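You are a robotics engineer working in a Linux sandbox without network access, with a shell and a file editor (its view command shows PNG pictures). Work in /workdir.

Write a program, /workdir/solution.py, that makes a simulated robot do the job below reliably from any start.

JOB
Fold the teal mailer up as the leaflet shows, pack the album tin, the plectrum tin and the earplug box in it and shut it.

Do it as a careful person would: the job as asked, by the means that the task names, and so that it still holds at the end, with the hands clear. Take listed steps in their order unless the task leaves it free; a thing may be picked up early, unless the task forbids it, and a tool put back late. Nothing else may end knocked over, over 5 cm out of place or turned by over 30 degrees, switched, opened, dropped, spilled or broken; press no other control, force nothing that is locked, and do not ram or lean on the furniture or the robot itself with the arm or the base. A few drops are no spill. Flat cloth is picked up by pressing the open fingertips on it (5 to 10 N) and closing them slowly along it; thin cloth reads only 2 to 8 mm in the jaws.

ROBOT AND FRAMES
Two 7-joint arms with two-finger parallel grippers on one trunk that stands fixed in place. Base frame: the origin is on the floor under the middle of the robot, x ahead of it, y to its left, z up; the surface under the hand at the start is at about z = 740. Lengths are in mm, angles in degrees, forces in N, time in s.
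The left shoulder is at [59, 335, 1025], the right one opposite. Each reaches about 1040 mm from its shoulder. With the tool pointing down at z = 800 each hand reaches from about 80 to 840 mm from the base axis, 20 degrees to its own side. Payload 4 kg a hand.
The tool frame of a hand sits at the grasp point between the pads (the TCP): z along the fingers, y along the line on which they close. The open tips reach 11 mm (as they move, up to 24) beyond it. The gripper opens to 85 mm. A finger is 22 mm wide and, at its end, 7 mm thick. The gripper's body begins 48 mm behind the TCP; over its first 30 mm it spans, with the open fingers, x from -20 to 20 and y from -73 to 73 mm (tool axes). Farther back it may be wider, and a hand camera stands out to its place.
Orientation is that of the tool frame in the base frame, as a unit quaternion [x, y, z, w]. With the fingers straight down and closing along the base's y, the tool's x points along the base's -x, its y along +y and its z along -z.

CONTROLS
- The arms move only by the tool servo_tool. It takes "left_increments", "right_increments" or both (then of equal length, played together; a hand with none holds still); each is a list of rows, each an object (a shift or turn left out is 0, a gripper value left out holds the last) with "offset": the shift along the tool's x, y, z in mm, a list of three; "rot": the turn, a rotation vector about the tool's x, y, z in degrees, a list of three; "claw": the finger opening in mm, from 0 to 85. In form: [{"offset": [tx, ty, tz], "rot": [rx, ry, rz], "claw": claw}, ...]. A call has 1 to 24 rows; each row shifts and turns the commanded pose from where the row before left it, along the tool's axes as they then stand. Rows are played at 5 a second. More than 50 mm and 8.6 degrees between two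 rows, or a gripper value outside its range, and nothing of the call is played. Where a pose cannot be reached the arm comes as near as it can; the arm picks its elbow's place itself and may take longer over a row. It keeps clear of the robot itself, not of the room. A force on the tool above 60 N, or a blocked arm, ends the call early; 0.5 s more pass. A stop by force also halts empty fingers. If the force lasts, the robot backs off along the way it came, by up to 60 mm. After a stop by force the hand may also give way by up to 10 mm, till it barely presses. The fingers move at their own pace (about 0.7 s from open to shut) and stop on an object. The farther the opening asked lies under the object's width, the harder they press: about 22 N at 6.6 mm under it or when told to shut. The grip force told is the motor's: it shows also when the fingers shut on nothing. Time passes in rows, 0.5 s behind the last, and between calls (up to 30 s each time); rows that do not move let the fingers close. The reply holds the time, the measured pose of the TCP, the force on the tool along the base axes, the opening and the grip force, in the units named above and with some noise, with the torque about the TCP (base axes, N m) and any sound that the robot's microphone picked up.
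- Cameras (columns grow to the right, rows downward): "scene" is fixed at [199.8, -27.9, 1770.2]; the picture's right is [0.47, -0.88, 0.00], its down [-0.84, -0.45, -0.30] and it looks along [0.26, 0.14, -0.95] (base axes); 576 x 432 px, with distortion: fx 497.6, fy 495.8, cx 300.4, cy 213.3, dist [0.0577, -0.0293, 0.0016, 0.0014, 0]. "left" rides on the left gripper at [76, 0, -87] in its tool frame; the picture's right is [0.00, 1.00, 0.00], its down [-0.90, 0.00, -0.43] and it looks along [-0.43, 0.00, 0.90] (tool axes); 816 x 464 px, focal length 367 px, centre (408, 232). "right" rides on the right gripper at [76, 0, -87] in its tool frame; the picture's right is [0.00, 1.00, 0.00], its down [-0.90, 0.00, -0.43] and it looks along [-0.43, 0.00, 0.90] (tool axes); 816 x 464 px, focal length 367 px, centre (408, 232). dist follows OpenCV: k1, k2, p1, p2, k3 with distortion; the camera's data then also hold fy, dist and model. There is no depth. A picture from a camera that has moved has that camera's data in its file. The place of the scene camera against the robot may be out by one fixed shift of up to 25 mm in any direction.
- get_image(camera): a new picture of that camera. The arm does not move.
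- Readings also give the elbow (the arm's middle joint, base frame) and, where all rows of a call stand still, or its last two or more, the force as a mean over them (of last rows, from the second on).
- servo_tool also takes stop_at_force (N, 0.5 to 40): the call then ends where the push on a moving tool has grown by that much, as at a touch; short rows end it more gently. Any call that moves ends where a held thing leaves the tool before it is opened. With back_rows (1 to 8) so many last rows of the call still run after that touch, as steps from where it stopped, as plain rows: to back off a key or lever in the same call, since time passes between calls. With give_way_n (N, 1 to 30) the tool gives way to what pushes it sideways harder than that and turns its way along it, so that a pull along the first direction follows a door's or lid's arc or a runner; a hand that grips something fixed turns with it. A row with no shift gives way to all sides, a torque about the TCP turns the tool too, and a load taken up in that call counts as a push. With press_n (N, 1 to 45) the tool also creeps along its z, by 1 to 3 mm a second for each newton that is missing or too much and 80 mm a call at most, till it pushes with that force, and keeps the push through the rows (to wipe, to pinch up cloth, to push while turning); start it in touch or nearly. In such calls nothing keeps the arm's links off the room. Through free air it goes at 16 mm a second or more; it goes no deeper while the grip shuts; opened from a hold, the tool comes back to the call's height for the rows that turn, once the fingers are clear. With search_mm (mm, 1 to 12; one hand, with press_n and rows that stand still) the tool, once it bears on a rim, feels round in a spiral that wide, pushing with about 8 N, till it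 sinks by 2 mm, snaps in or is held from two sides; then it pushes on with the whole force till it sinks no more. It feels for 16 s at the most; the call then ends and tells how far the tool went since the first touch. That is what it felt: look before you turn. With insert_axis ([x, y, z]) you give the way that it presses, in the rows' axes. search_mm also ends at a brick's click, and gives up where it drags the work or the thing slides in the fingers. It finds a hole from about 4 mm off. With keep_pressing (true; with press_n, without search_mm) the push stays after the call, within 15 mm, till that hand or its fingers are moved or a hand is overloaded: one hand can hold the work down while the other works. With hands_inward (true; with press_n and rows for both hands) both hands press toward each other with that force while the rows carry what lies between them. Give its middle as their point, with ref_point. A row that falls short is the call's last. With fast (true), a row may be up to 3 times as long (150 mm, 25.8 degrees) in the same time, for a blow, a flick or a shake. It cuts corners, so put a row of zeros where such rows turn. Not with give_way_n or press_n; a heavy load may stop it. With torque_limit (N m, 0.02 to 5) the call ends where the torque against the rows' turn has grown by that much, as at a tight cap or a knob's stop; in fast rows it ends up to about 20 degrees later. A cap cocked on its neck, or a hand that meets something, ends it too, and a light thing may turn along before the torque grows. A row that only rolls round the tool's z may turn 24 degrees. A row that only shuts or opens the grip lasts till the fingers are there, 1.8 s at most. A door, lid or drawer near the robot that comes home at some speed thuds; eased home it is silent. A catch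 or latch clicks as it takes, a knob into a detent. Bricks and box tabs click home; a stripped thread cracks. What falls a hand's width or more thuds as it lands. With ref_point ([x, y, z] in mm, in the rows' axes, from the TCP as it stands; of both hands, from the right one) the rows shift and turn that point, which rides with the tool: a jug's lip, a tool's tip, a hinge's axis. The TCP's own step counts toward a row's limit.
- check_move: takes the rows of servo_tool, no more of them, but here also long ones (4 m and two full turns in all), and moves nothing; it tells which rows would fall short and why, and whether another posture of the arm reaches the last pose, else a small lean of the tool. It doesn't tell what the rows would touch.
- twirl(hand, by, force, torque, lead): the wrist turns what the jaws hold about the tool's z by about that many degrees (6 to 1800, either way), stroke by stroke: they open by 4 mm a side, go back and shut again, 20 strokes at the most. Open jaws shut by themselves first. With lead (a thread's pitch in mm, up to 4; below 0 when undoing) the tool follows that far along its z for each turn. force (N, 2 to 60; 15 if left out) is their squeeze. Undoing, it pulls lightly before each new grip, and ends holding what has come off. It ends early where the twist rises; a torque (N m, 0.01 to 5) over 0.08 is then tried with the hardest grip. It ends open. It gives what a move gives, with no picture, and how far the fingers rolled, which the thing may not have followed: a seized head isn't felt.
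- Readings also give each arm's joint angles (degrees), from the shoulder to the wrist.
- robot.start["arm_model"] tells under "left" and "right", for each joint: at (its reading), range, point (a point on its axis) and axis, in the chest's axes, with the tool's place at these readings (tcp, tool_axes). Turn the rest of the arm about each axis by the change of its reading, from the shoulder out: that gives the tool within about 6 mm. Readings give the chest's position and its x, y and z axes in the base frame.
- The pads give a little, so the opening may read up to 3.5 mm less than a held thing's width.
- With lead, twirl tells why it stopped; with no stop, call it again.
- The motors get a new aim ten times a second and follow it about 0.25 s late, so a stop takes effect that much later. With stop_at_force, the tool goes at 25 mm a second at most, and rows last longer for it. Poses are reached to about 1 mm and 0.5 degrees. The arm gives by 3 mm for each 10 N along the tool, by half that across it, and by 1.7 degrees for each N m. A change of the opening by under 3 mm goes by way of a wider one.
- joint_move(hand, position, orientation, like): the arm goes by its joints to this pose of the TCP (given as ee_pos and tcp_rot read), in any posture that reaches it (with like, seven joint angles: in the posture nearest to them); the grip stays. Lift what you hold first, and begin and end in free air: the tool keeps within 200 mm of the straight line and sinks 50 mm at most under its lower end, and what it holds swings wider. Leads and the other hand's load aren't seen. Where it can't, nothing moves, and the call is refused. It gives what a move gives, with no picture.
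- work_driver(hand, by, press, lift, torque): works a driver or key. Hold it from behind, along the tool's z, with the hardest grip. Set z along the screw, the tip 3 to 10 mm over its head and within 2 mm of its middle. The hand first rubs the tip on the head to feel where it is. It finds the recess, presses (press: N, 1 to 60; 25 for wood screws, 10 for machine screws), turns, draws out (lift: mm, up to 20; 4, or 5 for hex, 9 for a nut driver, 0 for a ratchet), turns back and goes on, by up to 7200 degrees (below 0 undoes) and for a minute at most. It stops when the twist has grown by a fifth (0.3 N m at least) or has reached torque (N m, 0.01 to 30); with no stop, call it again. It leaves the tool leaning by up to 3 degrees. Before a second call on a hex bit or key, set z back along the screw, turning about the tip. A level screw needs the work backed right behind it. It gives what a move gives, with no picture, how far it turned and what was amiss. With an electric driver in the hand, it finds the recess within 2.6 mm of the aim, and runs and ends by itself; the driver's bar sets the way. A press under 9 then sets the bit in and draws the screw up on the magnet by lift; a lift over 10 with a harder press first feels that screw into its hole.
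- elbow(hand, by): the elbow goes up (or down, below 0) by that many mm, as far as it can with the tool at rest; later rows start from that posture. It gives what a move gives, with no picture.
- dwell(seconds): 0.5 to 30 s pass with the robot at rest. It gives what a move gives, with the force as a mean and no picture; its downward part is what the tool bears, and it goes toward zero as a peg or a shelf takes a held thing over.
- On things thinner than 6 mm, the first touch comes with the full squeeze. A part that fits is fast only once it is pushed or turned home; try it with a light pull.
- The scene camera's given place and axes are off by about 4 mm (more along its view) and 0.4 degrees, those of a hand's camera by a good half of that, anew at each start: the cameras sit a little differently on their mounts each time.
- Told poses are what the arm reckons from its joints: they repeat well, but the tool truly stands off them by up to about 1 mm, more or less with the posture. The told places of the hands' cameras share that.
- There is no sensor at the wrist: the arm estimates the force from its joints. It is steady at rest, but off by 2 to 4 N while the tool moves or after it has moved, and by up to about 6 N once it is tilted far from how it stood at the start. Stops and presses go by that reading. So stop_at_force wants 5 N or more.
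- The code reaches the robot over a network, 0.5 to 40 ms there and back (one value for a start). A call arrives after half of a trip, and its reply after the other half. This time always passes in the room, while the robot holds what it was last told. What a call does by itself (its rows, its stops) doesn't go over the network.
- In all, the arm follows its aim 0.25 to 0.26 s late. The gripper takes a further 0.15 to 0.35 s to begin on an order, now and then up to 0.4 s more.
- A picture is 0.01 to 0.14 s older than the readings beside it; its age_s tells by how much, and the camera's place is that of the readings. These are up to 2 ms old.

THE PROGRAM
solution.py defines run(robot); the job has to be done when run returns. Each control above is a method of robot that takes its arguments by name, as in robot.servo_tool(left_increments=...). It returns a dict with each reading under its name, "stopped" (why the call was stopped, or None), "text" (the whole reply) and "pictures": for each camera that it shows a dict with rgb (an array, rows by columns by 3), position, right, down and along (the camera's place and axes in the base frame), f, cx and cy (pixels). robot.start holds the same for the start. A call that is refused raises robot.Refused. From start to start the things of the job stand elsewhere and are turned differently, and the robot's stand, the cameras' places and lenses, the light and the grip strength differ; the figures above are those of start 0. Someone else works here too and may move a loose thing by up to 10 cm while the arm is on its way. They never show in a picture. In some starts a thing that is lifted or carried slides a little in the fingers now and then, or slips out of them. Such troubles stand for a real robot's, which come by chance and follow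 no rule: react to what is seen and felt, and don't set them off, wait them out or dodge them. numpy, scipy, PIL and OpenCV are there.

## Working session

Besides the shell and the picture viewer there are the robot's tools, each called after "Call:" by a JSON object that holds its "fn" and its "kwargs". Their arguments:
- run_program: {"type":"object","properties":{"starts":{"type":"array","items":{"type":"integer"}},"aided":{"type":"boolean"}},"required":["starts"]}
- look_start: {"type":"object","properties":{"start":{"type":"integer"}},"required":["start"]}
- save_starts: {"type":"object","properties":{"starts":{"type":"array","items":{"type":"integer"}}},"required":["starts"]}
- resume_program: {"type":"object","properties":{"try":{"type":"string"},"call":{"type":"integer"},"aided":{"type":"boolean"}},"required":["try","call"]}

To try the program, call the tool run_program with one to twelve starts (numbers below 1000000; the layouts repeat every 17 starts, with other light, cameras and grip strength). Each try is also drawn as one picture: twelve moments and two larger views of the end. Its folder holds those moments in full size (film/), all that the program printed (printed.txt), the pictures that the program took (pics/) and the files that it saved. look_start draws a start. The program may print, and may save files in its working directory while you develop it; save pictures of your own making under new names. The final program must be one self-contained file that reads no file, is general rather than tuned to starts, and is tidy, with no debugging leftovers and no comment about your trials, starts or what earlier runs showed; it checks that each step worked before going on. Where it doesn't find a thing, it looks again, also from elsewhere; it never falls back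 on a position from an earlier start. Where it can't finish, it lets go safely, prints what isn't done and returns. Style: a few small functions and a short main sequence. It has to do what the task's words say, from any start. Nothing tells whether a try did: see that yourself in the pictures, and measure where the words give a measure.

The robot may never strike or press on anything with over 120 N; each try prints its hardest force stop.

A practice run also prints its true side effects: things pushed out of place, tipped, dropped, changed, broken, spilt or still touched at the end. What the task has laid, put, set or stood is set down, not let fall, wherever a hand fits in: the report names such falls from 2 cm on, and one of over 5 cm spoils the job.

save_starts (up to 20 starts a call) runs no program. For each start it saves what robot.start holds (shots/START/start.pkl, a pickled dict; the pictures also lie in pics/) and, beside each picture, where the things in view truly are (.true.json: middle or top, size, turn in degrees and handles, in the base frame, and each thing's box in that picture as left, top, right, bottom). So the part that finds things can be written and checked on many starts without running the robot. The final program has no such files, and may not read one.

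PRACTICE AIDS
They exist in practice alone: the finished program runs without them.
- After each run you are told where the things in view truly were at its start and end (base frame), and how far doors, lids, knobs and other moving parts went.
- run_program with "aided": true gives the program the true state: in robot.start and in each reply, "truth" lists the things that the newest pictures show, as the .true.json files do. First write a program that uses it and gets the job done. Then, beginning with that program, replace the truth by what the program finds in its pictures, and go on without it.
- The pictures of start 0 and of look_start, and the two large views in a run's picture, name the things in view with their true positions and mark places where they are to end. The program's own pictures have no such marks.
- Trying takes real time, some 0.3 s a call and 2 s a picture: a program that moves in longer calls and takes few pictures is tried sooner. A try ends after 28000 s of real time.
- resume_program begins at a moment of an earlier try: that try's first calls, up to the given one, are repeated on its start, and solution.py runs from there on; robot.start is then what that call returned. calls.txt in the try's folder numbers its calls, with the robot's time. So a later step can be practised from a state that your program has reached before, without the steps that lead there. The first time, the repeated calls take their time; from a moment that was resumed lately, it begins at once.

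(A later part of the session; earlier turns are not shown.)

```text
truly, parts that move: teal mailer right inner wall turns from 90 (shut) to 0 (open) degrees: 0 at the start, 0 to 109.9 on the way, 97 at the end; teal mailer right wall top turns from 90 (shut) to 0 (open) degrees: 0 at the start, 0 to 93.9 on the way, 82.3 at the end; teal mailer right outer wall turns from 90 (shut) to 0 (open) degrees: -0 at the start, -0 to 90.3 on the way, 89.7 at the end; teal mailer right back ear turns from 90 (shut) to 0 (open) degrees: 0 at the start, -33.2 to 153.1 on the way, 89.5 at the end; teal mailer right front ear turns from 90 (shut) to 0 (open) degrees: -0 at the start, -29.1 to 142.2 on the way, 89.5 at the end; teal mailer right lid wing turns from 90 (shut) to 0 (open) degrees: 0 at the start, -2.2 to 160 on the way, 92.6 at the end; teal mailer back wall turns from 90 (shut) to 0 (open) degrees: -0 at the start, -0 to 90.7 on the way, 90.7 at the end; teal mailer front wall turns from 90 (shut) to 0 (open) degrees: 0 at the start, 0 to 149.1 on the way, 89.6 at the end
The mailer is folded, packed and shut.

start 4: the program ran to its end; ended at 644 s after 284 calls; force stops 0; side effects: none; picture: runs/038_start4/film.png
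truly, at the start (base frame, mm): teal mailer middle [527.0, -48.0, 741.0], turned -81.0 degrees; album tin middle [505.0, 252.0, 748.0], turned -147.0 degrees; teal mailer inside top [531.0, -48.0, 743.0], turned -81.0 degrees; plectrum tin middle [605.0, 206.0, 748.0], turned 96.0 degrees; earplug box middle [572.0, -366.0, 748.0], turned -163.0 degrees; teal mailer right wall top middle [552.0, -204.0, 741.0], turned to 0.0 degrees (shut 90.0, open 0.0); teal mailer right inner wall middle [559.0, -242.0, 741.0], turned to 0.0 degrees (shut 90.0, open 0.0); teal mailer right front ear middle [457.0, -165.0, 741.0], turned to -0.0 degrees (shut 90.0, open 0.0); teal mailer right outer wall middle [546.0, -166.0, 741.0], turned to -0.0 degrees (shut 90.0, open 0.0); teal mailer left inner wall middle [495.0, 145.0, 741.0], turned to 0.0 degrees (shut 90.0, open 0.0); teal mailer left wall top middle [501.0, 108.0, 741.0], turned to 0.0 degrees (shut 90.0, open 0.0); teal mailer left outer wall middle [507.0, 69.0, 741.0], turned to -0.0 degrees (shut 90.0, open 0.0); teal mailer left back ear middle [597.0, 69.0, 741.0], turned to 0.0 degrees (shut 90.0, open 0.0); teal mailer right back ear middle [631.0, -136.0, 741.0], turned to 0.0 degrees (shut 90.0, open 0.0); teal mailer front wall middle [439.0, -63.0, 741.0], turned to 0.0 degrees (shut 90.0, open 0.0); teal mailer left front ear middle [423.0, 40.0, 741.0], turned to -0.0 degrees (shut 90.0, open 0.0)
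truly, at the end (base frame, mm): teal mailer middle [537.0, 4.0, 741.0], turned -90.0 degrees; album tin middle [541.0, 6.0, 751.0], turned 179.0 degrees; earplug box middle [540.0, 7.0, 783.0], turned 179.0 degrees; teal mailer right wall top middle [536.0, -76.0, 812.0], turned to 93.5 degrees (shut 90.0, open 0.0); teal mailer right outer wall middle [536.0, -80.0, 777.0], turned to 89.6 degrees (shut 90.0, open 0.0); teal mailer right inner wall middle [536.0, -72.0, 777.0], turned to 85.9 degrees (shut 90.0, open 0.0); teal mailer right front ear middle [506.0, -76.0, 776.0], turned to 89.5 degrees (shut 90.0, open 0.0); teal mailer left wall top middle [537.0, 84.0, 813.0], turned to 86.9 degrees (shut 90.0, open 0.0); teal mailer right lid wing middle [538.0, -66.0, 784.0], turned to 94.1 degrees (shut 90.0, open 0.0); teal mailer left lid wing middle [539.0, 74.0, 784.0], turned to 93.4 degrees (shut 90.0, open 0.0); teal mailer left outer wall middle [537.0, 87.0, 777.0], turned to 89.6 degrees (shut 90.0, open 0.0); teal mailer left inner wall middle [537.0, 80.0, 778.0], turned to 92.5 degrees (shut 90.0, open 0.0); teal mailer lid middle [537.0, 4.0, 810.0], turned to 91.4 degrees (shut 90.0, open 0.0); teal mailer back wall middle [590.0, 4.0, 777.0], turned to 91.1 degrees (shut 90.0, open 0.0); teal mailer tuck flap middle [485.0, 4.0, 776.0], turned to 88.2 degrees (shut 90.0, open 0.0); teal mailer front wall middle [482.0, 4.0, 777.0], turned to 89.2 degrees (shut 90.0, open 0.0)
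truly, parts that move: teal mailer right wall top turns from 90 (shut) to 0 (open) degrees: 0 at the start, -0.1 to 99 on the way, 93.5 at the end; teal mailer right inner wall turns from 90 (shut) to 0 (open) degrees: 0 at the start, 0 to 108.5 on the way, 85.9 at the end; teal mailer right front ear turns from 90 (shut) to 0 (open) degrees: -0 at the start, -27.8 to 147.7 on the way, 89.5 at the end; teal mailer right outer wall turns from 90 (shut) to 0 (open) degrees: -0 at the start, -0.9 to 90.3 on the way, 89.6 at the end; teal mailer left inner wall turns from 90 (shut) to 0 (open) degrees: 0 at the start, 0 to 109.2 on the way, 92.5 at the end; teal mailer left wall top turns from 90 (shut) to 0 (open) degrees: 0 at the start, -0.9 to 99.1 on the way, 86.9 at the end; teal mailer left outer wall turns from 90 (shut) to 0 (open) degrees: -0 at the start, -1.6 to 90.3 on the way, 89.6 at the end; teal mailer left back ear turns from 90 (shut) to 0 (open) degrees: 0 at the start, -27.2 to 152.9 on the way, 89.5 at the end
The mailer is folded, packed and shut.

start 6: the program ran to its end; ended at 650 s after 281 calls; force stops 0; side effects: none; picture: runs/038_start6/film.png
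truly, at the start (base frame, mm): teal mailer middle [388.0, -44.0, 741.0], turned -117.0 degrees; album tin middle [336.0, 299.0, 748.0], turned -7.0 degrees; teal mailer inside top [392.0, -46.0, 743.0], turned -117.0 degrees; plectrum tin middle [597.0, 161.0, 748.0], turned -158.0 degrees; earplug box middle [419.0, -300.0, 748.0], turned -172.0 degrees; teal mailer right back ear middle [420.0, -177.0, 741.0], turned to 0.0 degrees (shut 90.0, open 0.0); teal mailer left inner wall middle [477.0, 131.0, 741.0], turned to 0.0 degrees (shut 90.0, open 0.0); teal mailer right lid wing middle [502.0, -212.0, 741.0], turned to 0.0 degrees (shut 90.0, open 0.0); teal mailer right outer wall middle [335.0, -150.0, 741.0], turned to -0.0 degrees (shut 90.0, open 0.0); teal mailer left wall top middle [460.0, 97.0, 741.0], turned to 0.0 degrees (shut 90.0, open 0.0); teal mailer right wall top middle [317.0, -185.0, 741.0], turned to 0.0 degrees (shut 90.0, open 0.0); teal mailer back wall middle [468.0, -85.0, 741.0], turned to -0.0 degrees (shut 90.0, open 0.0); teal mailer right inner wall middle [300.0, -219.0, 741.0], turned to 0.0 degrees (shut 90.0, open 0.0); teal mailer lid middle [547.0, -124.0, 741.0], turned to -0.0 degrees (shut 90.0, open 0.0); teal mailer left outer wall middle [442.0, 62.0, 741.0], turned to -0.0 degrees (shut 90.0, open 0.0); teal mailer left front ear middle [357.0, 88.0, 741.0], turned to -0.0 degrees (shut 90.0, open 0.0)
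truly, at the end (base frame, mm): teal mailer middle [488.0, 4.0, 741.0], turned -90.0 degrees; album tin middle [493.0, 4.0, 751.0], turned 0.0 degrees; earplug box middle [491.0, 6.0, 783.0], turned 180.0 degrees; teal mailer right wall top middle [489.0, -76.0, 813.0], turned to 89.6 degrees (shut 90.0, open 0.0); teal mailer right outer wall middle [489.0, -80.0, 777.0], turned to 89.6 degrees (shut 90.0, open 0.0); teal mailer right front ear middle [456.0, -76.0, 777.0], turned to 89.5 degrees (shut 90.0, open 0.0); teal mailer right inner wall middle [489.0, -73.0, 778.0], turned to 89.8 degrees (shut 90.0, open 0.0); teal mailer right lid wing middle [490.0, -66.0, 784.0], turned to 94.2 degrees (shut 90.0, open 0.0); teal mailer left wall top middle [488.0, 84.0, 813.0], turned to 86.1 degrees (shut 90.0, open 0.0); teal mailer left lid wing middle [490.0, 75.0, 784.0], turned to 91.9 degrees (shut 90.0, open 0.0); teal mailer left outer wall middle [488.0, 87.0, 777.0], turned to 89.6 degrees (shut 90.0, open 0.0); teal mailer left inner wall middle [488.0, 80.0, 778.0], turned to 93.3 degrees (shut 90.0, open 0.0); teal mailer left front ear middle [456.0, 84.0, 777.0], turned to 89.5 degrees (shut 90.0, open 0.0); teal mailer lid middle [489.0, 4.0, 810.0], turned to 91.4 degrees (shut 90.0, open 0.0); key switch middle [437.0, -495.0, 754.0], turned -90.0 degrees; teal mailer back wall middle [542.0, 4.0, 777.0], turned to 91.0 degrees (shut 90.0, open 0.0)
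truly, parts that move: teal mailer right back ear turns from 90 (shut) to 0 (open) degrees: 0 at the start, -31.6 to 153 on the way, 89.5 at the end; teal mailer left inner wall turns from 90 (shut) to 0 (open) degrees: 0 at the start, 0 to 110.9 on the way, 93.3 at the end; teal mailer right lid wing turns from 90 (shut) to 0 (open) degrees: 0 at the start, -2.1 to 161.7 on the way, 94.2 at the end; teal mailer right outer wall turns from 90 (shut) to 0 (open) degrees: -0 at the start, -0.7 to 90.4 on the way, 89.6 at the end; teal mailer left wall top turns from 90 (shut) to 0 (open) degrees: 0 at the start, -0.9 to 98.9 on the way, 86.1 at the end; teal mailer right wall top turns from 90 (shut) to 0 (open) degrees: 0 at the start, 0 to 99 on the way, 89.6 at the end; teal mailer back wall turns from 90 (shut) to 0 (open) degrees: -0 at the start, -0 to 91 on the way, 91 at the end; teal mailer right inner wall turns from 90 (shut) to 0 (open) degrees: 0 at the start, 0 to 109.5 on the way, 89.8 at the end
The mailer is folded, packed and shut.

start 7: the program ran to its end; ended at 714 s after 310 calls; force stops 0; side effects: none; picture: runs/038_start7/film.png
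truly, at the start (base frame, mm): teal mailer middle [434.0, -39.0, 741.0], turned 46.0 degrees; album tin middle [405.0, 269.0, 748.0], turned -169.0 degrees; teal mailer inside top [431.0, -36.0, 743.0], turned 46.0 degrees; plectrum tin middle [475.0, 370.0, 748.0], turned 67.0 degrees; earplug box middle [523.0, -268.0, 748.0], turned -65.0 degrees; teal mailer front wall middle [499.0, -100.0, 741.0], turned to 0.0 degrees (shut 90.0, open 0.0); teal mailer left front ear middle [426.0, -175.0, 741.0], turned to -0.0 degrees (shut 90.0, open 0.0); teal mailer right front ear middle [570.0, -24.0, 741.0], turned to -0.0 degrees (shut 90.0, open 0.0); teal mailer left outer wall middle [352.0, -125.0, 741.0], turned to -0.0 degrees (shut 90.0, open 0.0); leaflet middle [792.0, -137.0, 873.0], turned -107.0 degrees; teal mailer left wall top middle [325.0, -153.0, 741.0], turned to 0.0 degrees (shut 90.0, open 0.0); teal mailer right outer wall middle [516.0, 47.0, 741.0], turned to -0.0 degrees (shut 90.0, open 0.0); teal mailer right lid wing middle [374.0, 155.0, 741.0], turned to 0.0 degrees (shut 90.0, open 0.0); teal mailer right back ear middle [442.0, 97.0, 741.0], turned to 0.0 degrees (shut 90.0, open 0.0); teal mailer right inner wall middle [569.0, 103.0, 741.0], turned to 0.0 degrees (shut 90.0, open 0.0); teal mailer left inner wall middle [299.0, -181.0, 741.0], turned to 0.0 degrees (shut 90.0, open 0.0)
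truly, at the end (base frame, mm): teal mailer middle [490.0, 2.0, 741.0], turned -94.0 degrees; album tin middle [493.0, 2.0, 751.0], turned 176.0 degrees; earplug box middle [494.0, 0.0, 783.0], turned -4.0 degrees; teal mailer right wall top middle [485.0, -78.0, 813.0], turned to 90.1 degrees (shut 90.0, open 0.0); teal mailer right outer wall middle [485.0, -82.0, 777.0], turned to 89.6 degrees (shut 90.0, open 0.0); teal mailer left wall top middle [495.0, 82.0, 813.0], turned to 84.4 degrees (shut 90.0, open 0.0); teal mailer right inner wall middle [485.0, -75.0, 778.0], turned to 89.3 degrees (shut 90.0, open 0.0); teal mailer right lid wing middle [491.0, -69.0, 784.0], turned to 92.1 degrees (shut 90.0, open 0.0); teal mailer right front ear middle [452.0, -76.0, 777.0], turned to 89.4 degrees (shut 90.0, open 0.0); teal mailer left lid wing middle [500.0, 72.0, 784.0], turned to 92.7 degrees (shut 90.0, open 0.0); teal mailer left outer wall middle [495.0, 85.0, 777.0], turned to 89.6 degrees (shut 90.0, open 0.0); teal mailer left inner wall middle [495.0, 78.0, 778.0], turned to 95.0 degrees (shut 90.0, open 0.0); teal mailer left front ear middle [462.0, 84.0, 777.0], turned to 89.5 degrees (shut 90.0, open 0.0); teal mailer lid middle [494.0, 1.0, 810.0], turned to 94.3 degrees (shut 90.0, open 0.0); key switch middle [487.0, -495.0, 754.0], turned -90.0 degrees; key switch middle [437.0, -495.0, 754.0], turned -90.0 degrees
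truly, parts that move: teal mailer front wall turns from 90 (shut) to 0 (open) degrees: 0 at the start, 0 to 149.4 on the way, 85.9 at the end; teal mailer left front ear turns from 90 (shut) to 0 (open) degrees: -0 at the start, -30.5 to 149.2 on the way, 89.5 at the end; teal mailer right front ear turns from 90 (shut) to 0 (open) degrees: -0 at the start, -30.5 to 145.2 on the way, 89.4 at the end; teal mailer left outer wall turns from 90 (shut) to 0 (open) degrees: -0 at the start, -1.9 to 90.3 on the way, 89.6 at the end; teal mailer left wall top turns from 90 (shut) to 0 (open) degrees: 0 at the start, -0.9 to 98.9 on the way, 84.4 at the end; teal mailer right outer wall turns from 90 (shut) to 0 (open) degrees: -0 at the start, -0 to 90.4 on the way, 89.6 at the end; teal mailer right lid wing turns from 90 (shut) to 0 (open) degrees: 0 at the start, -2 to 162.8 on the way, 92.1 at the end; teal mailer right back ear turns from 90 (shut) to 0 (open) degrees: 0 at the start, -26.9 to 152.8 on the way, 89.5 at the end
Could not shut the lid: the lid does not stay shut.
The mailer is folded, packed and shut.

start 8: the program ran to its end; ended at 742 s after 326 calls; force stops 0; side effects: none; picture: runs/038_start8/film.png
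truly, at the start (base frame, mm): teal mailer middle [582.0, -85.0, 741.0], turned -123.0 degrees; album tin middle [542.0, 204.0, 748.0], turned 69.0 degrees; teal mailer inside top [586.0, -88.0, 743.0], turned -123.0 degrees; plectrum tin middle [664.0, 210.0, 748.0], turned 39.0 degrees; earplug box middle [547.0, -363.0, 748.0], turned 49.0 degrees; teal mailer right outer wall middle [518.0, -185.0, 741.0], turned to -0.0 degrees (shut 90.0, open 0.0); teal mailer right wall top middle [497.0, -218.0, 741.0], turned to 0.0 degrees (shut 90.0, open 0.0); teal mailer right inner wall middle [476.0, -250.0, 741.0], turned to 0.0 degrees (shut 90.0, open 0.0); teal mailer right front ear middle [452.0, -125.0, 741.0], turned to -0.0 degrees (shut 90.0, open 0.0); teal mailer right back ear middle [600.0, -221.0, 741.0], turned to 0.0 degrees (shut 90.0, open 0.0); teal mailer front wall middle [507.0, -37.0, 741.0], turned to 0.0 degrees (shut 90.0, open 0.0); teal mailer back wall middle [658.0, -134.0, 741.0], turned to -0.0 degrees (shut 90.0, open 0.0); teal mailer right lid wing middle [678.0, -264.0, 741.0], turned to 0.0 degrees (shut 90.0, open 0.0); teal mailer left front ear middle [565.0, 50.0, 741.0], turned to -0.0 degrees (shut 90.0, open 0.0); teal mailer lid middle [731.0, -182.0, 741.0], turned to -0.0 degrees (shut 90.0, open 0.0); teal mailer left outer wall middle [647.0, 15.0, 741.0], turned to -0.0 degrees (shut 90.0, open 0.0)
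truly, at the end (base frame, mm): teal mailer middle [539.0, 7.0, 741.0], turned -90.0 degrees; album tin middle [543.0, 9.0, 751.0], turned 0.0 degrees; earplug box middle [542.0, 8.0, 783.0], turned 180.0 degrees; teal mailer right wall top middle [539.0, -74.0, 813.0], turned to 87.2 degrees (shut 90.0, open 0.0); teal mailer right outer wall middle [539.0, -77.0, 777.0], turned to 89.6 degrees (shut 90.0, open 0.0); teal mailer right inner wall middle [539.0, -70.0, 778.0], turned to 92.2 degrees (shut 90.0, open 0.0); teal mailer right front ear middle [508.0, -73.0, 776.0], turned to 89.5 degrees (shut 90.0, open 0.0); teal mailer left wall top middle [539.0, 87.0, 813.0], turned to 87.2 degrees (shut 90.0, open 0.0); teal mailer right lid wing middle [541.0, -65.0, 784.0], turned to 90.8 degrees (shut 90.0, open 0.0); teal mailer left lid wing middle [541.0, 78.0, 784.0], turned to 92.4 degrees (shut 90.0, open 0.0); teal mailer left outer wall middle [539.0, 90.0, 777.0], turned to 89.6 degrees (shut 90.0, open 0.0); teal mailer left inner wall middle [539.0, 83.0, 778.0], turned to 92.2 degrees (shut 90.0, open 0.0); teal mailer lid middle [539.0, 7.0, 810.0], turned to 91.3 degrees (shut 90.0, open 0.0); teal mailer back wall middle [592.0, 7.0, 777.0], turned to 91.0 degrees (shut 90.0, open 0.0); teal mailer tuck flap middle [488.0, 7.0, 776.0], turned to 88.4 degrees (shut 90.0, open 0.0); teal mailer front wall middle [484.0, 7.0, 777.0], turned to 89.2 degrees (shut 90.0, open 0.0)
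truly, parts that move: teal mailer right outer wall turns from 90 (shut) to 0 (open) degrees: -0 at the start, -0 to 90.3 on the way, 89.6 at the end; teal mailer right wall top turns from 90 (shut) to 0 (open) degrees: 0 at the start, -0.1 to 94.6 on the way, 87.2 at the end; teal mailer right inner wall turns from 90 (shut) to 0 (open) degrees: 0 at the start, 0 to 110.2 on the way, 92.2 at the end; teal mailer right front ear turns from 90 (shut) to 0 (open) degrees: -0 at the start, -26.3 to 145.2 on the way, 89.5 at the end; teal mailer right back ear turns from 90 (shut) to 0 (open) degrees: 0 at the start, -27.8 to 152.4 on the way, 89.5 at the end; teal mailer front wall turns from 90 (shut) to 0 (open) degrees: 0 at the start, -0.1 to 147.8 on the way, 89.2 at the end; teal mailer back wall turns from 90 (shut) to 0 (open) degrees: -0 at the start, -0.7 to 91.1 on the way, 91 at the end; teal mailer right lid wing turns from 90 (shut) to 0 (open) degrees: 0 at the start, -2.5 to 160.3 on the way, 90.8 at the end
Could not fold the front wall up: the front wall does not stay up.
The mailer is folded, packed and shut.

start 10: the program ran to its end; ended at 703 s after 296 calls; force stops 0; side effects: none; picture: runs/038_start10/film.png
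truly, at the start (base frame, mm): teal mailer middle [538.0, 18.0, 741.0], turned 97.0 degrees; album tin middle [347.0, 206.0, 748.0], turned -178.0 degrees; teal mailer inside top [534.0, 17.0, 743.0], turned 97.0 degrees; plectrum tin middle [685.0, 255.0, 748.0], turned -32.0 degrees; earplug box middle [366.0, -230.0, 748.0], turned 177.0 degrees; teal mailer left wall top middle [558.0, -139.0, 741.0], turned to 0.0 degrees (shut 90.0, open 0.0); teal mailer left inner wall middle [563.0, -177.0, 741.0], turned to 0.0 degrees (shut 90.0, open 0.0); teal mailer left outer wall middle [553.0, -100.0, 741.0], turned to -0.0 degrees (shut 90.0, open 0.0); teal mailer left back ear middle [464.0, -96.0, 741.0], turned to 0.0 degrees (shut 90.0, open 0.0); teal mailer right inner wall middle [514.0, 212.0, 741.0], turned to 0.0 degrees (shut 90.0, open 0.0); teal mailer right wall top middle [518.0, 174.0, 741.0], turned to 0.0 degrees (shut 90.0, open 0.0); teal mailer left front ear middle [639.0, -74.0, 741.0], turned to -0.0 degrees (shut 90.0, open 0.0); teal mailer left lid wing middle [375.0, -102.0, 741.0], turned to 0.0 degrees (shut 90.0, open 0.0); teal mailer back wall middle [449.0, 6.0, 741.0], turned to -0.0 degrees (shut 90.0, open 0.0); teal mailer right outer wall middle [523.0, 136.0, 741.0], turned to -0.0 degrees (shut 90.0, open 0.0); teal mailer right front ear middle [613.0, 132.0, 741.0], turned to -0.0 degrees (shut 90.0, open 0.0)
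truly, at the end (base frame, mm): teal mailer middle [491.0, -3.0, 741.0], turned -89.0 degrees; album tin middle [500.0, -5.0, 751.0], turned -179.0 degrees; plectrum tin middle [498.0, -5.0, 767.0], turned -179.0 degrees; earplug box middle [495.0, -7.0, 783.0], turned -179.0 degrees; teal mailer right wall top middle [492.0, -83.0, 813.0], turned to 86.0 degrees (shut 90.0, open 0.0); teal mailer right outer wall middle [492.0, -87.0, 777.0], turned to 89.6 degrees (shut 90.0, open 0.0); teal mailer right front ear middle [462.0, -84.0, 776.0], turned to 89.5 degrees (shut 90.0, open 0.0); teal mailer right inner wall middle [492.0, -79.0, 778.0], turned to 93.4 degrees (shut 90.0, open 0.0); teal mailer left wall top middle [490.0, 77.0, 813.0], turned to 84.5 degrees (shut 90.0, open 0.0); teal mailer right lid wing middle [494.0, -74.0, 784.0], turned to 92.1 degrees (shut 90.0, open 0.0); teal mailer left lid wing middle [492.0, 68.0, 784.0], turned to 92.3 degrees (shut 90.0, open 0.0); teal mailer left outer wall middle [490.0, 81.0, 777.0], turned to 89.6 degrees (shut 90.0, open 0.0); teal mailer left inner wall middle [490.0, 73.0, 778.0], turned to 94.9 degrees (shut 90.0, open 0.0); teal mailer lid middle [491.0, -3.0, 810.0], turned to 91.4 degrees (shut 90.0, open 0.0); teal mailer back wall middle [544.0, -2.0, 777.0], turned to 91.1 degrees (shut 90.0, open 0.0); teal mailer tuck flap middle [440.0, -4.0, 776.0], turned to 88.2 degrees (shut 90.0, open 0.0)
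truly, parts that move: teal mailer left wall top turns from 90 (shut) to 0 (open) degrees: 0 at the start, -1 to 99.1 on the way, 84.5 at the end; teal mailer left inner wall turns from 90 (shut) to 0 (open) degrees: 0 at the start, 0 to 109 on the way, 94.9 at the end; teal mailer left outer wall turns from 90 (shut) to 0 (open) degrees: -0 at the start, -0.7 to 90.3 on the way, 89.6 at the end; teal mailer left back ear turns from 90 (shut) to 0 (open) degrees: 0 at the start, -33.3 to 155.7 on the way, 89.5 at the end; teal mailer right inner wall turns from 90 (shut) to 0 (open) degrees: 0 at the start, 0 to 107.1 on the way, 93.4 at the end; teal mailer right wall top turns from 90 (shut) to 0 (open) degrees: 0 at the start, 0 to 95.9 on the way, 86 at the end; teal mailer left front ear turns from 90 (shut) to 0 (open) degrees: -0 at the start, -32.4 to 149.1 on the way, 89.5 at the end; teal mailer left lid wing turns from 90 (shut) to 0 (open) degrees: 0 at the start, 0 to 162.8 on the way, 92.3 at the end
The mailer is folded, packed and shut.

start 12: the program ran to its end; ended at 615 s after 268 calls; force stops 0; side effects: none; picture: runs/038_start12/film.png
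truly, at the start (base frame, mm): teal mailer middle [502.0, 85.0, 741.0], turned -129.0 degrees; album tin middle [459.0, 318.0, 748.0], turned 70.0 degrees; teal mailer inside top [505.0, 82.0, 743.0], turned -129.0 degrees; plectrum tin middle [696.0, 325.0, 748.0], turned -9.0 degrees; earplug box middle [663.0, -265.0, 748.0], turned 101.0 degrees; teal mailer right inner wall middle [378.0, -67.0, 741.0], turned to 0.0 degrees (shut 90.0, open 0.0); teal mailer right back ear middle [505.0, -52.0, 741.0], turned to 0.0 degrees (shut 90.0, open 0.0); teal mailer right wall top middle [402.0, -38.0, 741.0], turned to 0.0 degrees (shut 90.0, open 0.0); teal mailer right outer wall middle [427.0, -8.0, 741.0], turned to -0.0 degrees (shut 90.0, open 0.0); teal mailer right lid wing middle [577.0, -103.0, 741.0], turned to 0.0 degrees (shut 90.0, open 0.0); teal mailer left front ear middle [500.0, 221.0, 741.0], turned to -0.0 degrees (shut 90.0, open 0.0); teal mailer back wall middle [572.0, 28.0, 741.0], turned to -0.0 degrees (shut 90.0, open 0.0); teal mailer right front ear middle [368.0, 60.0, 741.0], turned to -0.0 degrees (shut 90.0, open 0.0); teal mailer front wall middle [433.0, 141.0, 741.0], turned to 0.0 degrees (shut 90.0, open 0.0); teal mailer left outer wall middle [577.0, 177.0, 741.0], turned to -0.0 degrees (shut 90.0, open 0.0); teal mailer left wall top middle [602.0, 207.0, 741.0], turned to 0.0 degrees (shut 90.0, open 0.0)
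truly, at the end (base frame, mm): teal mailer middle [485.0, 4.0, 741.0], turned -90.0 degrees; album tin middle [487.0, 3.0, 751.0], turned -1.0 degrees; earplug box middle [489.0, 4.0, 783.0], turned 180.0 degrees; teal mailer right wall top middle [485.0, -76.0, 813.0], turned to 88.8 degrees (shut 90.0, open 0.0); teal mailer right outer wall middle [485.0, -80.0, 777.0], turned to 89.6 degrees (shut 90.0, open 0.0); teal mailer right inner wall middle [485.0, -72.0, 778.0], turned to 90.6 degrees (shut 90.0, open 0.0); teal mailer right front ear middle [454.0, -76.0, 776.0], turned to 89.5 degrees (shut 90.0, open 0.0); teal mailer left wall top middle [485.0, 84.0, 813.0], turned to 85.8 degrees (shut 90.0, open 0.0); teal mailer right lid wing middle [487.0, -66.0, 784.0], turned to 93.4 degrees (shut 90.0, open 0.0); teal mailer left lid wing middle [487.0, 75.0, 784.0], turned to 93.2 degrees (shut 90.0, open 0.0); teal mailer left outer wall middle [485.0, 88.0, 777.0], turned to 89.6 degrees (shut 90.0, open 0.0); teal mailer left inner wall middle [485.0, 80.0, 778.0], turned to 93.6 degrees (shut 90.0, open 0.0); teal mailer lid middle [485.0, 4.0, 810.0], turned to 91.4 degrees (shut 90.0, open 0.0); teal mailer back wall middle [538.0, 4.0, 777.0], turned to 91.1 degrees (shut 90.0, open 0.0); teal mailer tuck flap middle [434.0, 4.0, 776.0], turned to 88.2 degrees (shut 90.0, open 0.0); teal mailer front wall middle [431.0, 4.0, 777.0], turned to 89.2 degrees (shut 90.0, open 0.0)
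truly, parts that move: teal mailer right inner wall turns from 90 (shut) to 0 (open) degrees: 0 at the start, 0 to 109.8 on the way, 90.6 at the end; teal mailer right back ear turns from 90 (shut) to 0 (open) degrees: 0 at the start, -28 to 154 on the way, 90.1 at the end; teal mailer right wall top turns from 90 (shut) to 0 (open) degrees: 0 at the start, -0.1 to 99.1 on the way, 88.8 at the end; teal mailer right outer wall turns from 90 (shut) to 0 (open) degrees: -0 at the start, -0 to 90.4 on the way, 89.6 at the end; teal mailer right lid wing turns from 90 (shut) to 0 (open) degrees: 0 at the start, -2 to 160.8 on the way, 93.4 at the end; teal mailer left front ear turns from 90 (shut) to 0 (open) degrees: -0 at the start, -33.3 to 152.4 on the way, 89.5 at the end; teal mailer back wall turns from 90 (shut) to 0 (open) degrees: -0 at the start, -0 to 91.1 on the way, 91.1 at the end; teal mailer right front ear turns from 90 (shut) to 0 (open) degrees: -0 at the start, -33.3 to 148.7 on the way, 89.5 at the end
The mailer is folded, packed and shut.

start 13: the program ran to its end; ended at 645 s after 271 calls; force stops 0; side effects: none; picture: runs/038_start13/film.png
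truly, at the start (base frame, mm): teal mailer middle [473.0, 48.0, 741.0], turned -88.0 degrees; album tin middle [436.0, 395.0, 748.0], turned 75.0 degrees; teal mailer inside top [477.0, 49.0, 743.0], turned -88.0 degrees; plectrum tin middle [600.0, 241.0, 748.0], turned -81.0 degrees; earplug box middle [405.0, -233.0, 748.0], turned -56.0 degrees; teal mailer right wall top middle [478.0, -109.0, 741.0], turned to 0.0 degrees (shut 90.0, open 0.0); teal mailer right back ear middle [564.0, -53.0, 741.0], turned to 0.0 degrees (shut 90.0, open 0.0); teal mailer right inner wall middle [479.0, -148.0, 741.0], turned to 0.0 degrees (shut 90.0, open 0.0); teal mailer right outer wall middle [477.0, -70.0, 741.0], turned to -0.0 degrees (shut 90.0, open 0.0); teal mailer right lid wing middle [653.0, -45.0, 741.0], turned to 0.0 degrees (shut 90.0, open 0.0); teal mailer right front ear middle [388.0, -58.0, 741.0], turned to -0.0 degrees (shut 90.0, open 0.0); teal mailer back wall middle [563.0, 51.0, 741.0], turned to -0.0 degrees (shut 90.0, open 0.0); teal mailer left inner wall middle [468.0, 244.0, 741.0], turned to 0.0 degrees (shut 90.0, open 0.0); teal mailer lid middle [651.0, 53.0, 741.0], turned to -0.0 degrees (shut 90.0, open 0.0); teal mailer front wall middle [384.0, 46.0, 741.0], turned to 0.0 degrees (shut 90.0, open 0.0); teal mailer left wall top middle [469.0, 206.0, 741.0], turned to 0.0 degrees (shut 90.0, open 0.0)
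truly, at the end (base frame, mm): teal mailer middle [483.0, 53.0, 741.0], turned -88.0 degrees; album tin middle [486.0, 52.0, 751.0], turned 3.0 degrees; earplug box middle [486.0, 52.0, 783.0], turned 2.0 degrees; teal mailer right wall top middle [486.0, -28.0, 813.0], turned to 87.6 degrees (shut 90.0, open 0.0); teal mailer right outer wall middle [486.0, -31.0, 777.0], turned to 89.6 degrees (shut 90.0, open 0.0); teal mailer right front ear middle [454.0, -29.0, 777.0], turned to 89.5 degrees (shut 90.0, open 0.0); teal mailer right inner wall middle [486.0, -24.0, 778.0], turned to 91.8 degrees (shut 90.0, open 0.0); teal mailer left wall top middle [481.0, 133.0, 812.0], turned to 91.2 degrees (shut 90.0, open 0.0); teal mailer right lid wing middle [488.0, -18.0, 784.0], turned to 92.2 degrees (shut 90.0, open 0.0); teal mailer left lid wing middle [483.0, 123.0, 784.0], turned to 93.1 degrees (shut 90.0, open 0.0); teal mailer left outer wall middle [480.0, 136.0, 777.0], turned to 89.6 degrees (shut 90.0, open 0.0); teal mailer left inner wall middle [481.0, 129.0, 777.0], turned to 88.2 degrees (shut 90.0, open 0.0); teal mailer left front ear middle [448.0, 132.0, 777.0], turned to 89.5 degrees (shut 90.0, open 0.0); teal mailer lid middle [484.0, 53.0, 810.0], turned to 91.2 degrees (shut 90.0, open 0.0); teal mailer tuck flap middle [432.0, 51.0, 776.0], turned to 88.3 degrees (shut 90.0, open 0.0); teal mailer back wall middle [537.0, 55.0, 777.0], turned to 91.1 degrees (shut 90.0, open 0.0)
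truly, parts that move: teal mailer right wall top turns from 90 (shut) to 0 (open) degrees: 0 at the start, 0 to 97.7 on the way, 87.6 at the end; teal mailer right back ear turns from 90 (shut) to 0 (open) degrees: 0 at the start, -30.7 to 151.4 on the way, 89.5 at the end; teal mailer right inner wall turns from 90 (shut) to 0 (open) degrees: 0 at the start, 0 to 109.7 on the way, 91.8 at the end; teal mailer right outer wall turns from 90 (shut) to 0 (open) degrees: -0 at the start, -0 to 90.4 on the way, 89.6 at the end; teal mailer right lid wing turns from 90 (shut) to 0 (open) degrees: 0 at the start, -2.1 to 161.1 on the way, 92.2 at the end; teal mailer right front ear turns from 90 (shut) to 0 (open) degrees: -0 at the start, -31.7 to 146.2 on the way, 89.5 at the end; teal mailer back wall turns from 90 (shut) to 0 (open) degrees: -0 at the start, -0 to 91.1 on the way, 91.1 at the end; teal mailer left inner wall turns from 90 (shut) to 0 (open) degrees: 0 at the start, 0 to 108.9 on the way, 88.2 at the end
The mailer is folded, packed and shut.

start 14: the program ran to its end; ended at 667 s after 285 calls; force stops 0; side effects: none; picture: runs/038_start14/film.png
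truly, at the start (base frame, mm): teal mailer middle [419.0, 101.0, 741.0], turned -69.0 degrees; album tin middle [312.0, 439.0, 748.0], turned -102.0 degrees; teal mailer inside top [422.0, 103.0, 743.0], turned -69.0 degrees; plectrum tin middle [548.0, 483.0, 748.0], turned -34.0 degrees; earplug box middle [374.0, -169.0, 748.0], turned -40.0 degrees; teal mailer right front ear middle [374.0, -27.0, 741.0], turned to -0.0 degrees (shut 90.0, open 0.0); teal mailer front wall middle [335.0, 70.0, 741.0], turned to 0.0 degrees (shut 90.0, open 0.0); teal mailer right outer wall middle [461.0, -10.0, 741.0], turned to -0.0 degrees (shut 90.0, open 0.0); teal mailer right wall top middle [475.0, -46.0, 741.0], turned to 0.0 degrees (shut 90.0, open 0.0); teal mailer right inner wall middle [489.0, -82.0, 741.0], turned to 0.0 degrees (shut 90.0, open 0.0); teal mailer left front ear middle [299.0, 167.0, 741.0], turned to -0.0 degrees (shut 90.0, open 0.0); teal mailer right back ear middle [538.0, 36.0, 741.0], turned to 0.0 degrees (shut 90.0, open 0.0); teal mailer back wall middle [502.0, 134.0, 741.0], turned to -0.0 degrees (shut 90.0, open 0.0); teal mailer left outer wall middle [376.0, 213.0, 741.0], turned to -0.0 degrees (shut 90.0, open 0.0); teal mailer left lid wing middle [549.0, 257.0, 741.0], turned to 0.0 degrees (shut 90.0, open 0.0); teal mailer left back ear middle [464.0, 230.0, 741.0], turned to 0.0 degrees (shut 90.0, open 0.0)
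truly, at the end (base frame, mm): teal mailer middle [486.0, 101.0, 741.0], turned -89.0 degrees; album tin middle [491.0, 101.0, 751.0], turned -180.0 degrees; earplug box middle [479.0, 101.0, 783.0], turned 0.0 degrees; teal mailer right wall top middle [487.0, 21.0, 813.0], turned to 87.8 degrees (shut 90.0, open 0.0); teal mailer right outer wall middle [488.0, 18.0, 777.0], turned to 89.6 degrees (shut 90.0, open 0.0); teal mailer right front ear middle [457.0, 20.0, 776.0], turned to 89.5 degrees (shut 90.0, open 0.0); teal mailer right inner wall middle [487.0, 25.0, 778.0], turned to 91.6 degrees (shut 90.0, open 0.0); teal mailer left wall top middle [484.0, 181.0, 812.0], turned to 91.9 degrees (shut 90.0, open 0.0); teal mailer right lid wing middle [489.0, 30.0, 784.0], turned to 92.0 degrees (shut 90.0, open 0.0); teal mailer left lid wing middle [486.0, 172.0, 784.0], turned to 91.8 degrees (shut 90.0, open 0.0); teal mailer left outer wall middle [484.0, 185.0, 777.0], turned to 89.6 degrees (shut 90.0, open 0.0); teal mailer left inner wall middle [484.0, 178.0, 777.0], turned to 87.5 degrees (shut 90.0, open 0.0); teal mailer lid middle [486.0, 101.0, 810.0], turned to 91.4 degrees (shut 90.0, open 0.0); key switch middle [487.0, -395.0, 754.0], turned -90.0 degrees; key switch middle [437.0, -395.0, 754.0], turned -90.0 degrees; teal mailer back wall middle [539.0, 102.0, 777.0], turned to 91.1 degrees (shut 90.0, open 0.0)
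truly, parts that move: teal mailer right front ear turns from 90 (shut) to 0 (open) degrees: -0 at the start, -27.8 to 143.9 on the way, 89.5 at the end; teal mailer front wall turns from 90 (shut) to 0 (open) degrees: 0 at the start, 0 to 148.7 on the way, 89.2 at the end; teal mailer right outer wall turns from 90 (shut) to 0 (open) degrees: -0 at the start, -0 to 90.4 on the way, 89.6 at the end; teal mailer right wall top turns from 90 (shut) to 0 (open) degrees: 0 at the start, -0.1 to 94.3 on the way, 87.8 at the end; teal mailer right inner wall turns from 90 (shut) to 0 (open) degrees: 0 at the start, 0 to 109.7 on the way, 91.6 at the end; teal mailer left front ear turns from 90 (shut) to 0 (open) degrees: -0 at the start, -27.8 to 149.6 on the way, 89.5 at the end; teal mailer right back ear turns from 90 (shut) to 0 (open) degrees: 0 at the start, -31.2 to 152.3 on the way, 90 at the end; teal mailer back wall turns from 90 (shut) to 0 (open) degrees: -0 at the start, -0 to 91.1 on the way, 91.1 at the end
The mailer is folded, packed and shut.

start 15: the program ran to its end; ended at 1032 s after 470 calls; force stops 0; side effects: none; picture: runs/038_start15/film.png
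truly, at the start (base frame, mm): teal mailer middle [357.0, 23.0, 741.0], turned -118.0 degrees; album tin middle [610.0, 171.0, 748.0], turned -84.0 degrees; teal mailer inside top [361.0, 21.0, 743.0], turned -118.0 degrees; plectrum tin middle [311.0, 308.0, 748.0], turned 51.0 degrees; earplug box middle [395.0, -360.0, 748.0], turned 48.0 degrees; teal mailer left inner wall middle [450.0, 196.0, 741.0], turned to 0.0 degrees (shut 90.0, open 0.0); teal mailer right lid wing middle [467.0, -147.0, 741.0], turned to 0.0 degrees (shut 90.0, open 0.0); teal mailer left wall top middle [432.0, 162.0, 741.0], turned to 0.0 degrees (shut 90.0, open 0.0); teal mailer tuck flap middle [588.0, -100.0, 741.0], turned to -0.0 degrees (shut 90.0, open 0.0); teal mailer lid middle [514.0, -60.0, 741.0], turned to -0.0 degrees (shut 90.0, open 0.0); teal mailer right back ear middle [386.0, -110.0, 741.0], turned to 0.0 degrees (shut 90.0, open 0.0); teal mailer left outer wall middle [413.0, 128.0, 741.0], turned to -0.0 degrees (shut 90.0, open 0.0); teal mailer back wall middle [437.0, -19.0, 741.0], turned to -0.0 degrees (shut 90.0, open 0.0); teal mailer left back ear middle [484.0, 73.0, 741.0], turned to 0.0 degrees (shut 90.0, open 0.0); teal mailer left front ear middle [329.0, 156.0, 741.0], turned to -0.0 degrees (shut 90.0, open 0.0); teal mailer left lid wing middle [560.0, 26.0, 741.0], turned to 0.0 degrees (shut 90.0, open 0.0)
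truly, at the end (base frame, mm): teal mailer middle [431.0, 189.0, 741.0], turned -121.0 degrees; album tin middle [430.0, 205.0, 751.0], turned 149.0 degrees; teal mailer inside top [434.0, 187.0, 743.0], turned -121.0 degrees; plectrum tin middle [505.0, 268.0, 748.0], turned -26.0 degrees; earplug box middle [390.0, -380.0, 748.0], turned 179.0 degrees; teal mailer tuck flap middle [519.0, 137.0, 940.0], turned to 0.2 degrees (shut 90.0, open 0.0); teal mailer left lid wing middle [543.0, 237.0, 861.0], turned to -1.2 degrees (shut 90.0, open 0.0); teal mailer lid middle [492.0, 152.0, 861.0], turned to -22.2 degrees (shut 90.0, open 0.0); teal mailer left wall top middle [471.0, 258.0, 813.0], turned to 88.6 degrees (shut 90.0, open 0.0); teal mailer right lid wing middle [443.0, 68.0, 861.0], turned to -0.9 degrees (shut 90.0, open 0.0); teal mailer left outer wall middle [473.0, 261.0, 777.0], turned to 89.6 degrees (shut 90.0, open 0.0); teal mailer left inner wall middle [469.0, 255.0, 778.0], turned to 90.8 degrees (shut 90.0, open 0.0); teal mailer back wall middle [477.0, 162.0, 777.0], turned to 90.9 degrees (shut 90.0, open 0.0); teal mailer right wall top middle [390.0, 120.0, 813.0], turned to 88.5 degrees (shut 90.0, open 0.0); teal mailer front wall middle [382.0, 218.0, 777.0], turned to 86.1 degrees (shut 90.0, open 0.0); teal mailer right outer wall middle [388.0, 117.0, 777.0], turned to 89.6 degrees (shut 90.0, open 0.0)
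truly, parts that move: teal mailer left inner wall turns from 90 (shut) to 0 (open) degrees: 0 at the start, 0 to 108.8 on the way, 90.8 at the end; teal mailer right lid wing turns from 90 (shut) to 0 (open) degrees: 0 at the start, -2 to 13.5 on the way, -0.9 at the end; teal mailer left wall top turns from 90 (shut) to 0 (open) degrees: 0 at the start, -1 to 98.8 on the way, 88.6 at the end; teal mailer tuck flap turns from 90 (shut) to 0 (open) degrees: -0 at the start, -0 to 5.5 on the way, 0.2 at the end; teal mailer lid turns from 90 (shut) to 0 (open) degrees: -0 at the start, -54 to 33.6 on the way, -22.2 at the end; teal mailer right back ear turns from 90 (shut) to 0 (open) degrees: 0 at the start, -28.1 to 153 on the way, 89.5 at the end; teal mailer left outer wall turns from 90 (shut) to 0 (open) degrees: -0 at the start, -1.2 to 90.3 on the way, 89.6 at the end; teal mailer back wall turns from 90 (shut) to 0 (open) degrees: -0 at the start, -0 to 91.1 on the way, 90.9 at the end
Could not fold the back wall up: the lid did not come up.
Could not pack the plectrum tin: the plectrum tin did not get into the mailer.
Could not pack the plectrum tin: not everything was found on the table.
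Could not pack the plectrum tin: the plectrum tin cannot be picked up.
Could not pack the plectrum tin: the plectrum tin cannot be picked up.
Could not pack the plectrum tin: the plectrum tin cannot be picked up.
Could not pack the plectrum tin: the plectrum tin cannot be picked up.
Could not pack the plectrum tin: the plectrum tin cannot be picked up.
Not done: pack the plectrum tin, pack the earplug box, fold the tuck flap and the wings, shut the lid.
```

```bash
cd /workdir && ls && wc -l src/*.py
```

```text
dev
old
pics
runs
shots
solution.py
src
start0
  253 src/a_core.py
  205 src/b_see.py
  194 src/c_know.py
  229 src/d_fold.py
  105 src/e_pack.py
   97 src/f_shut.py
   39 src/g_main.py
 1122 total
```

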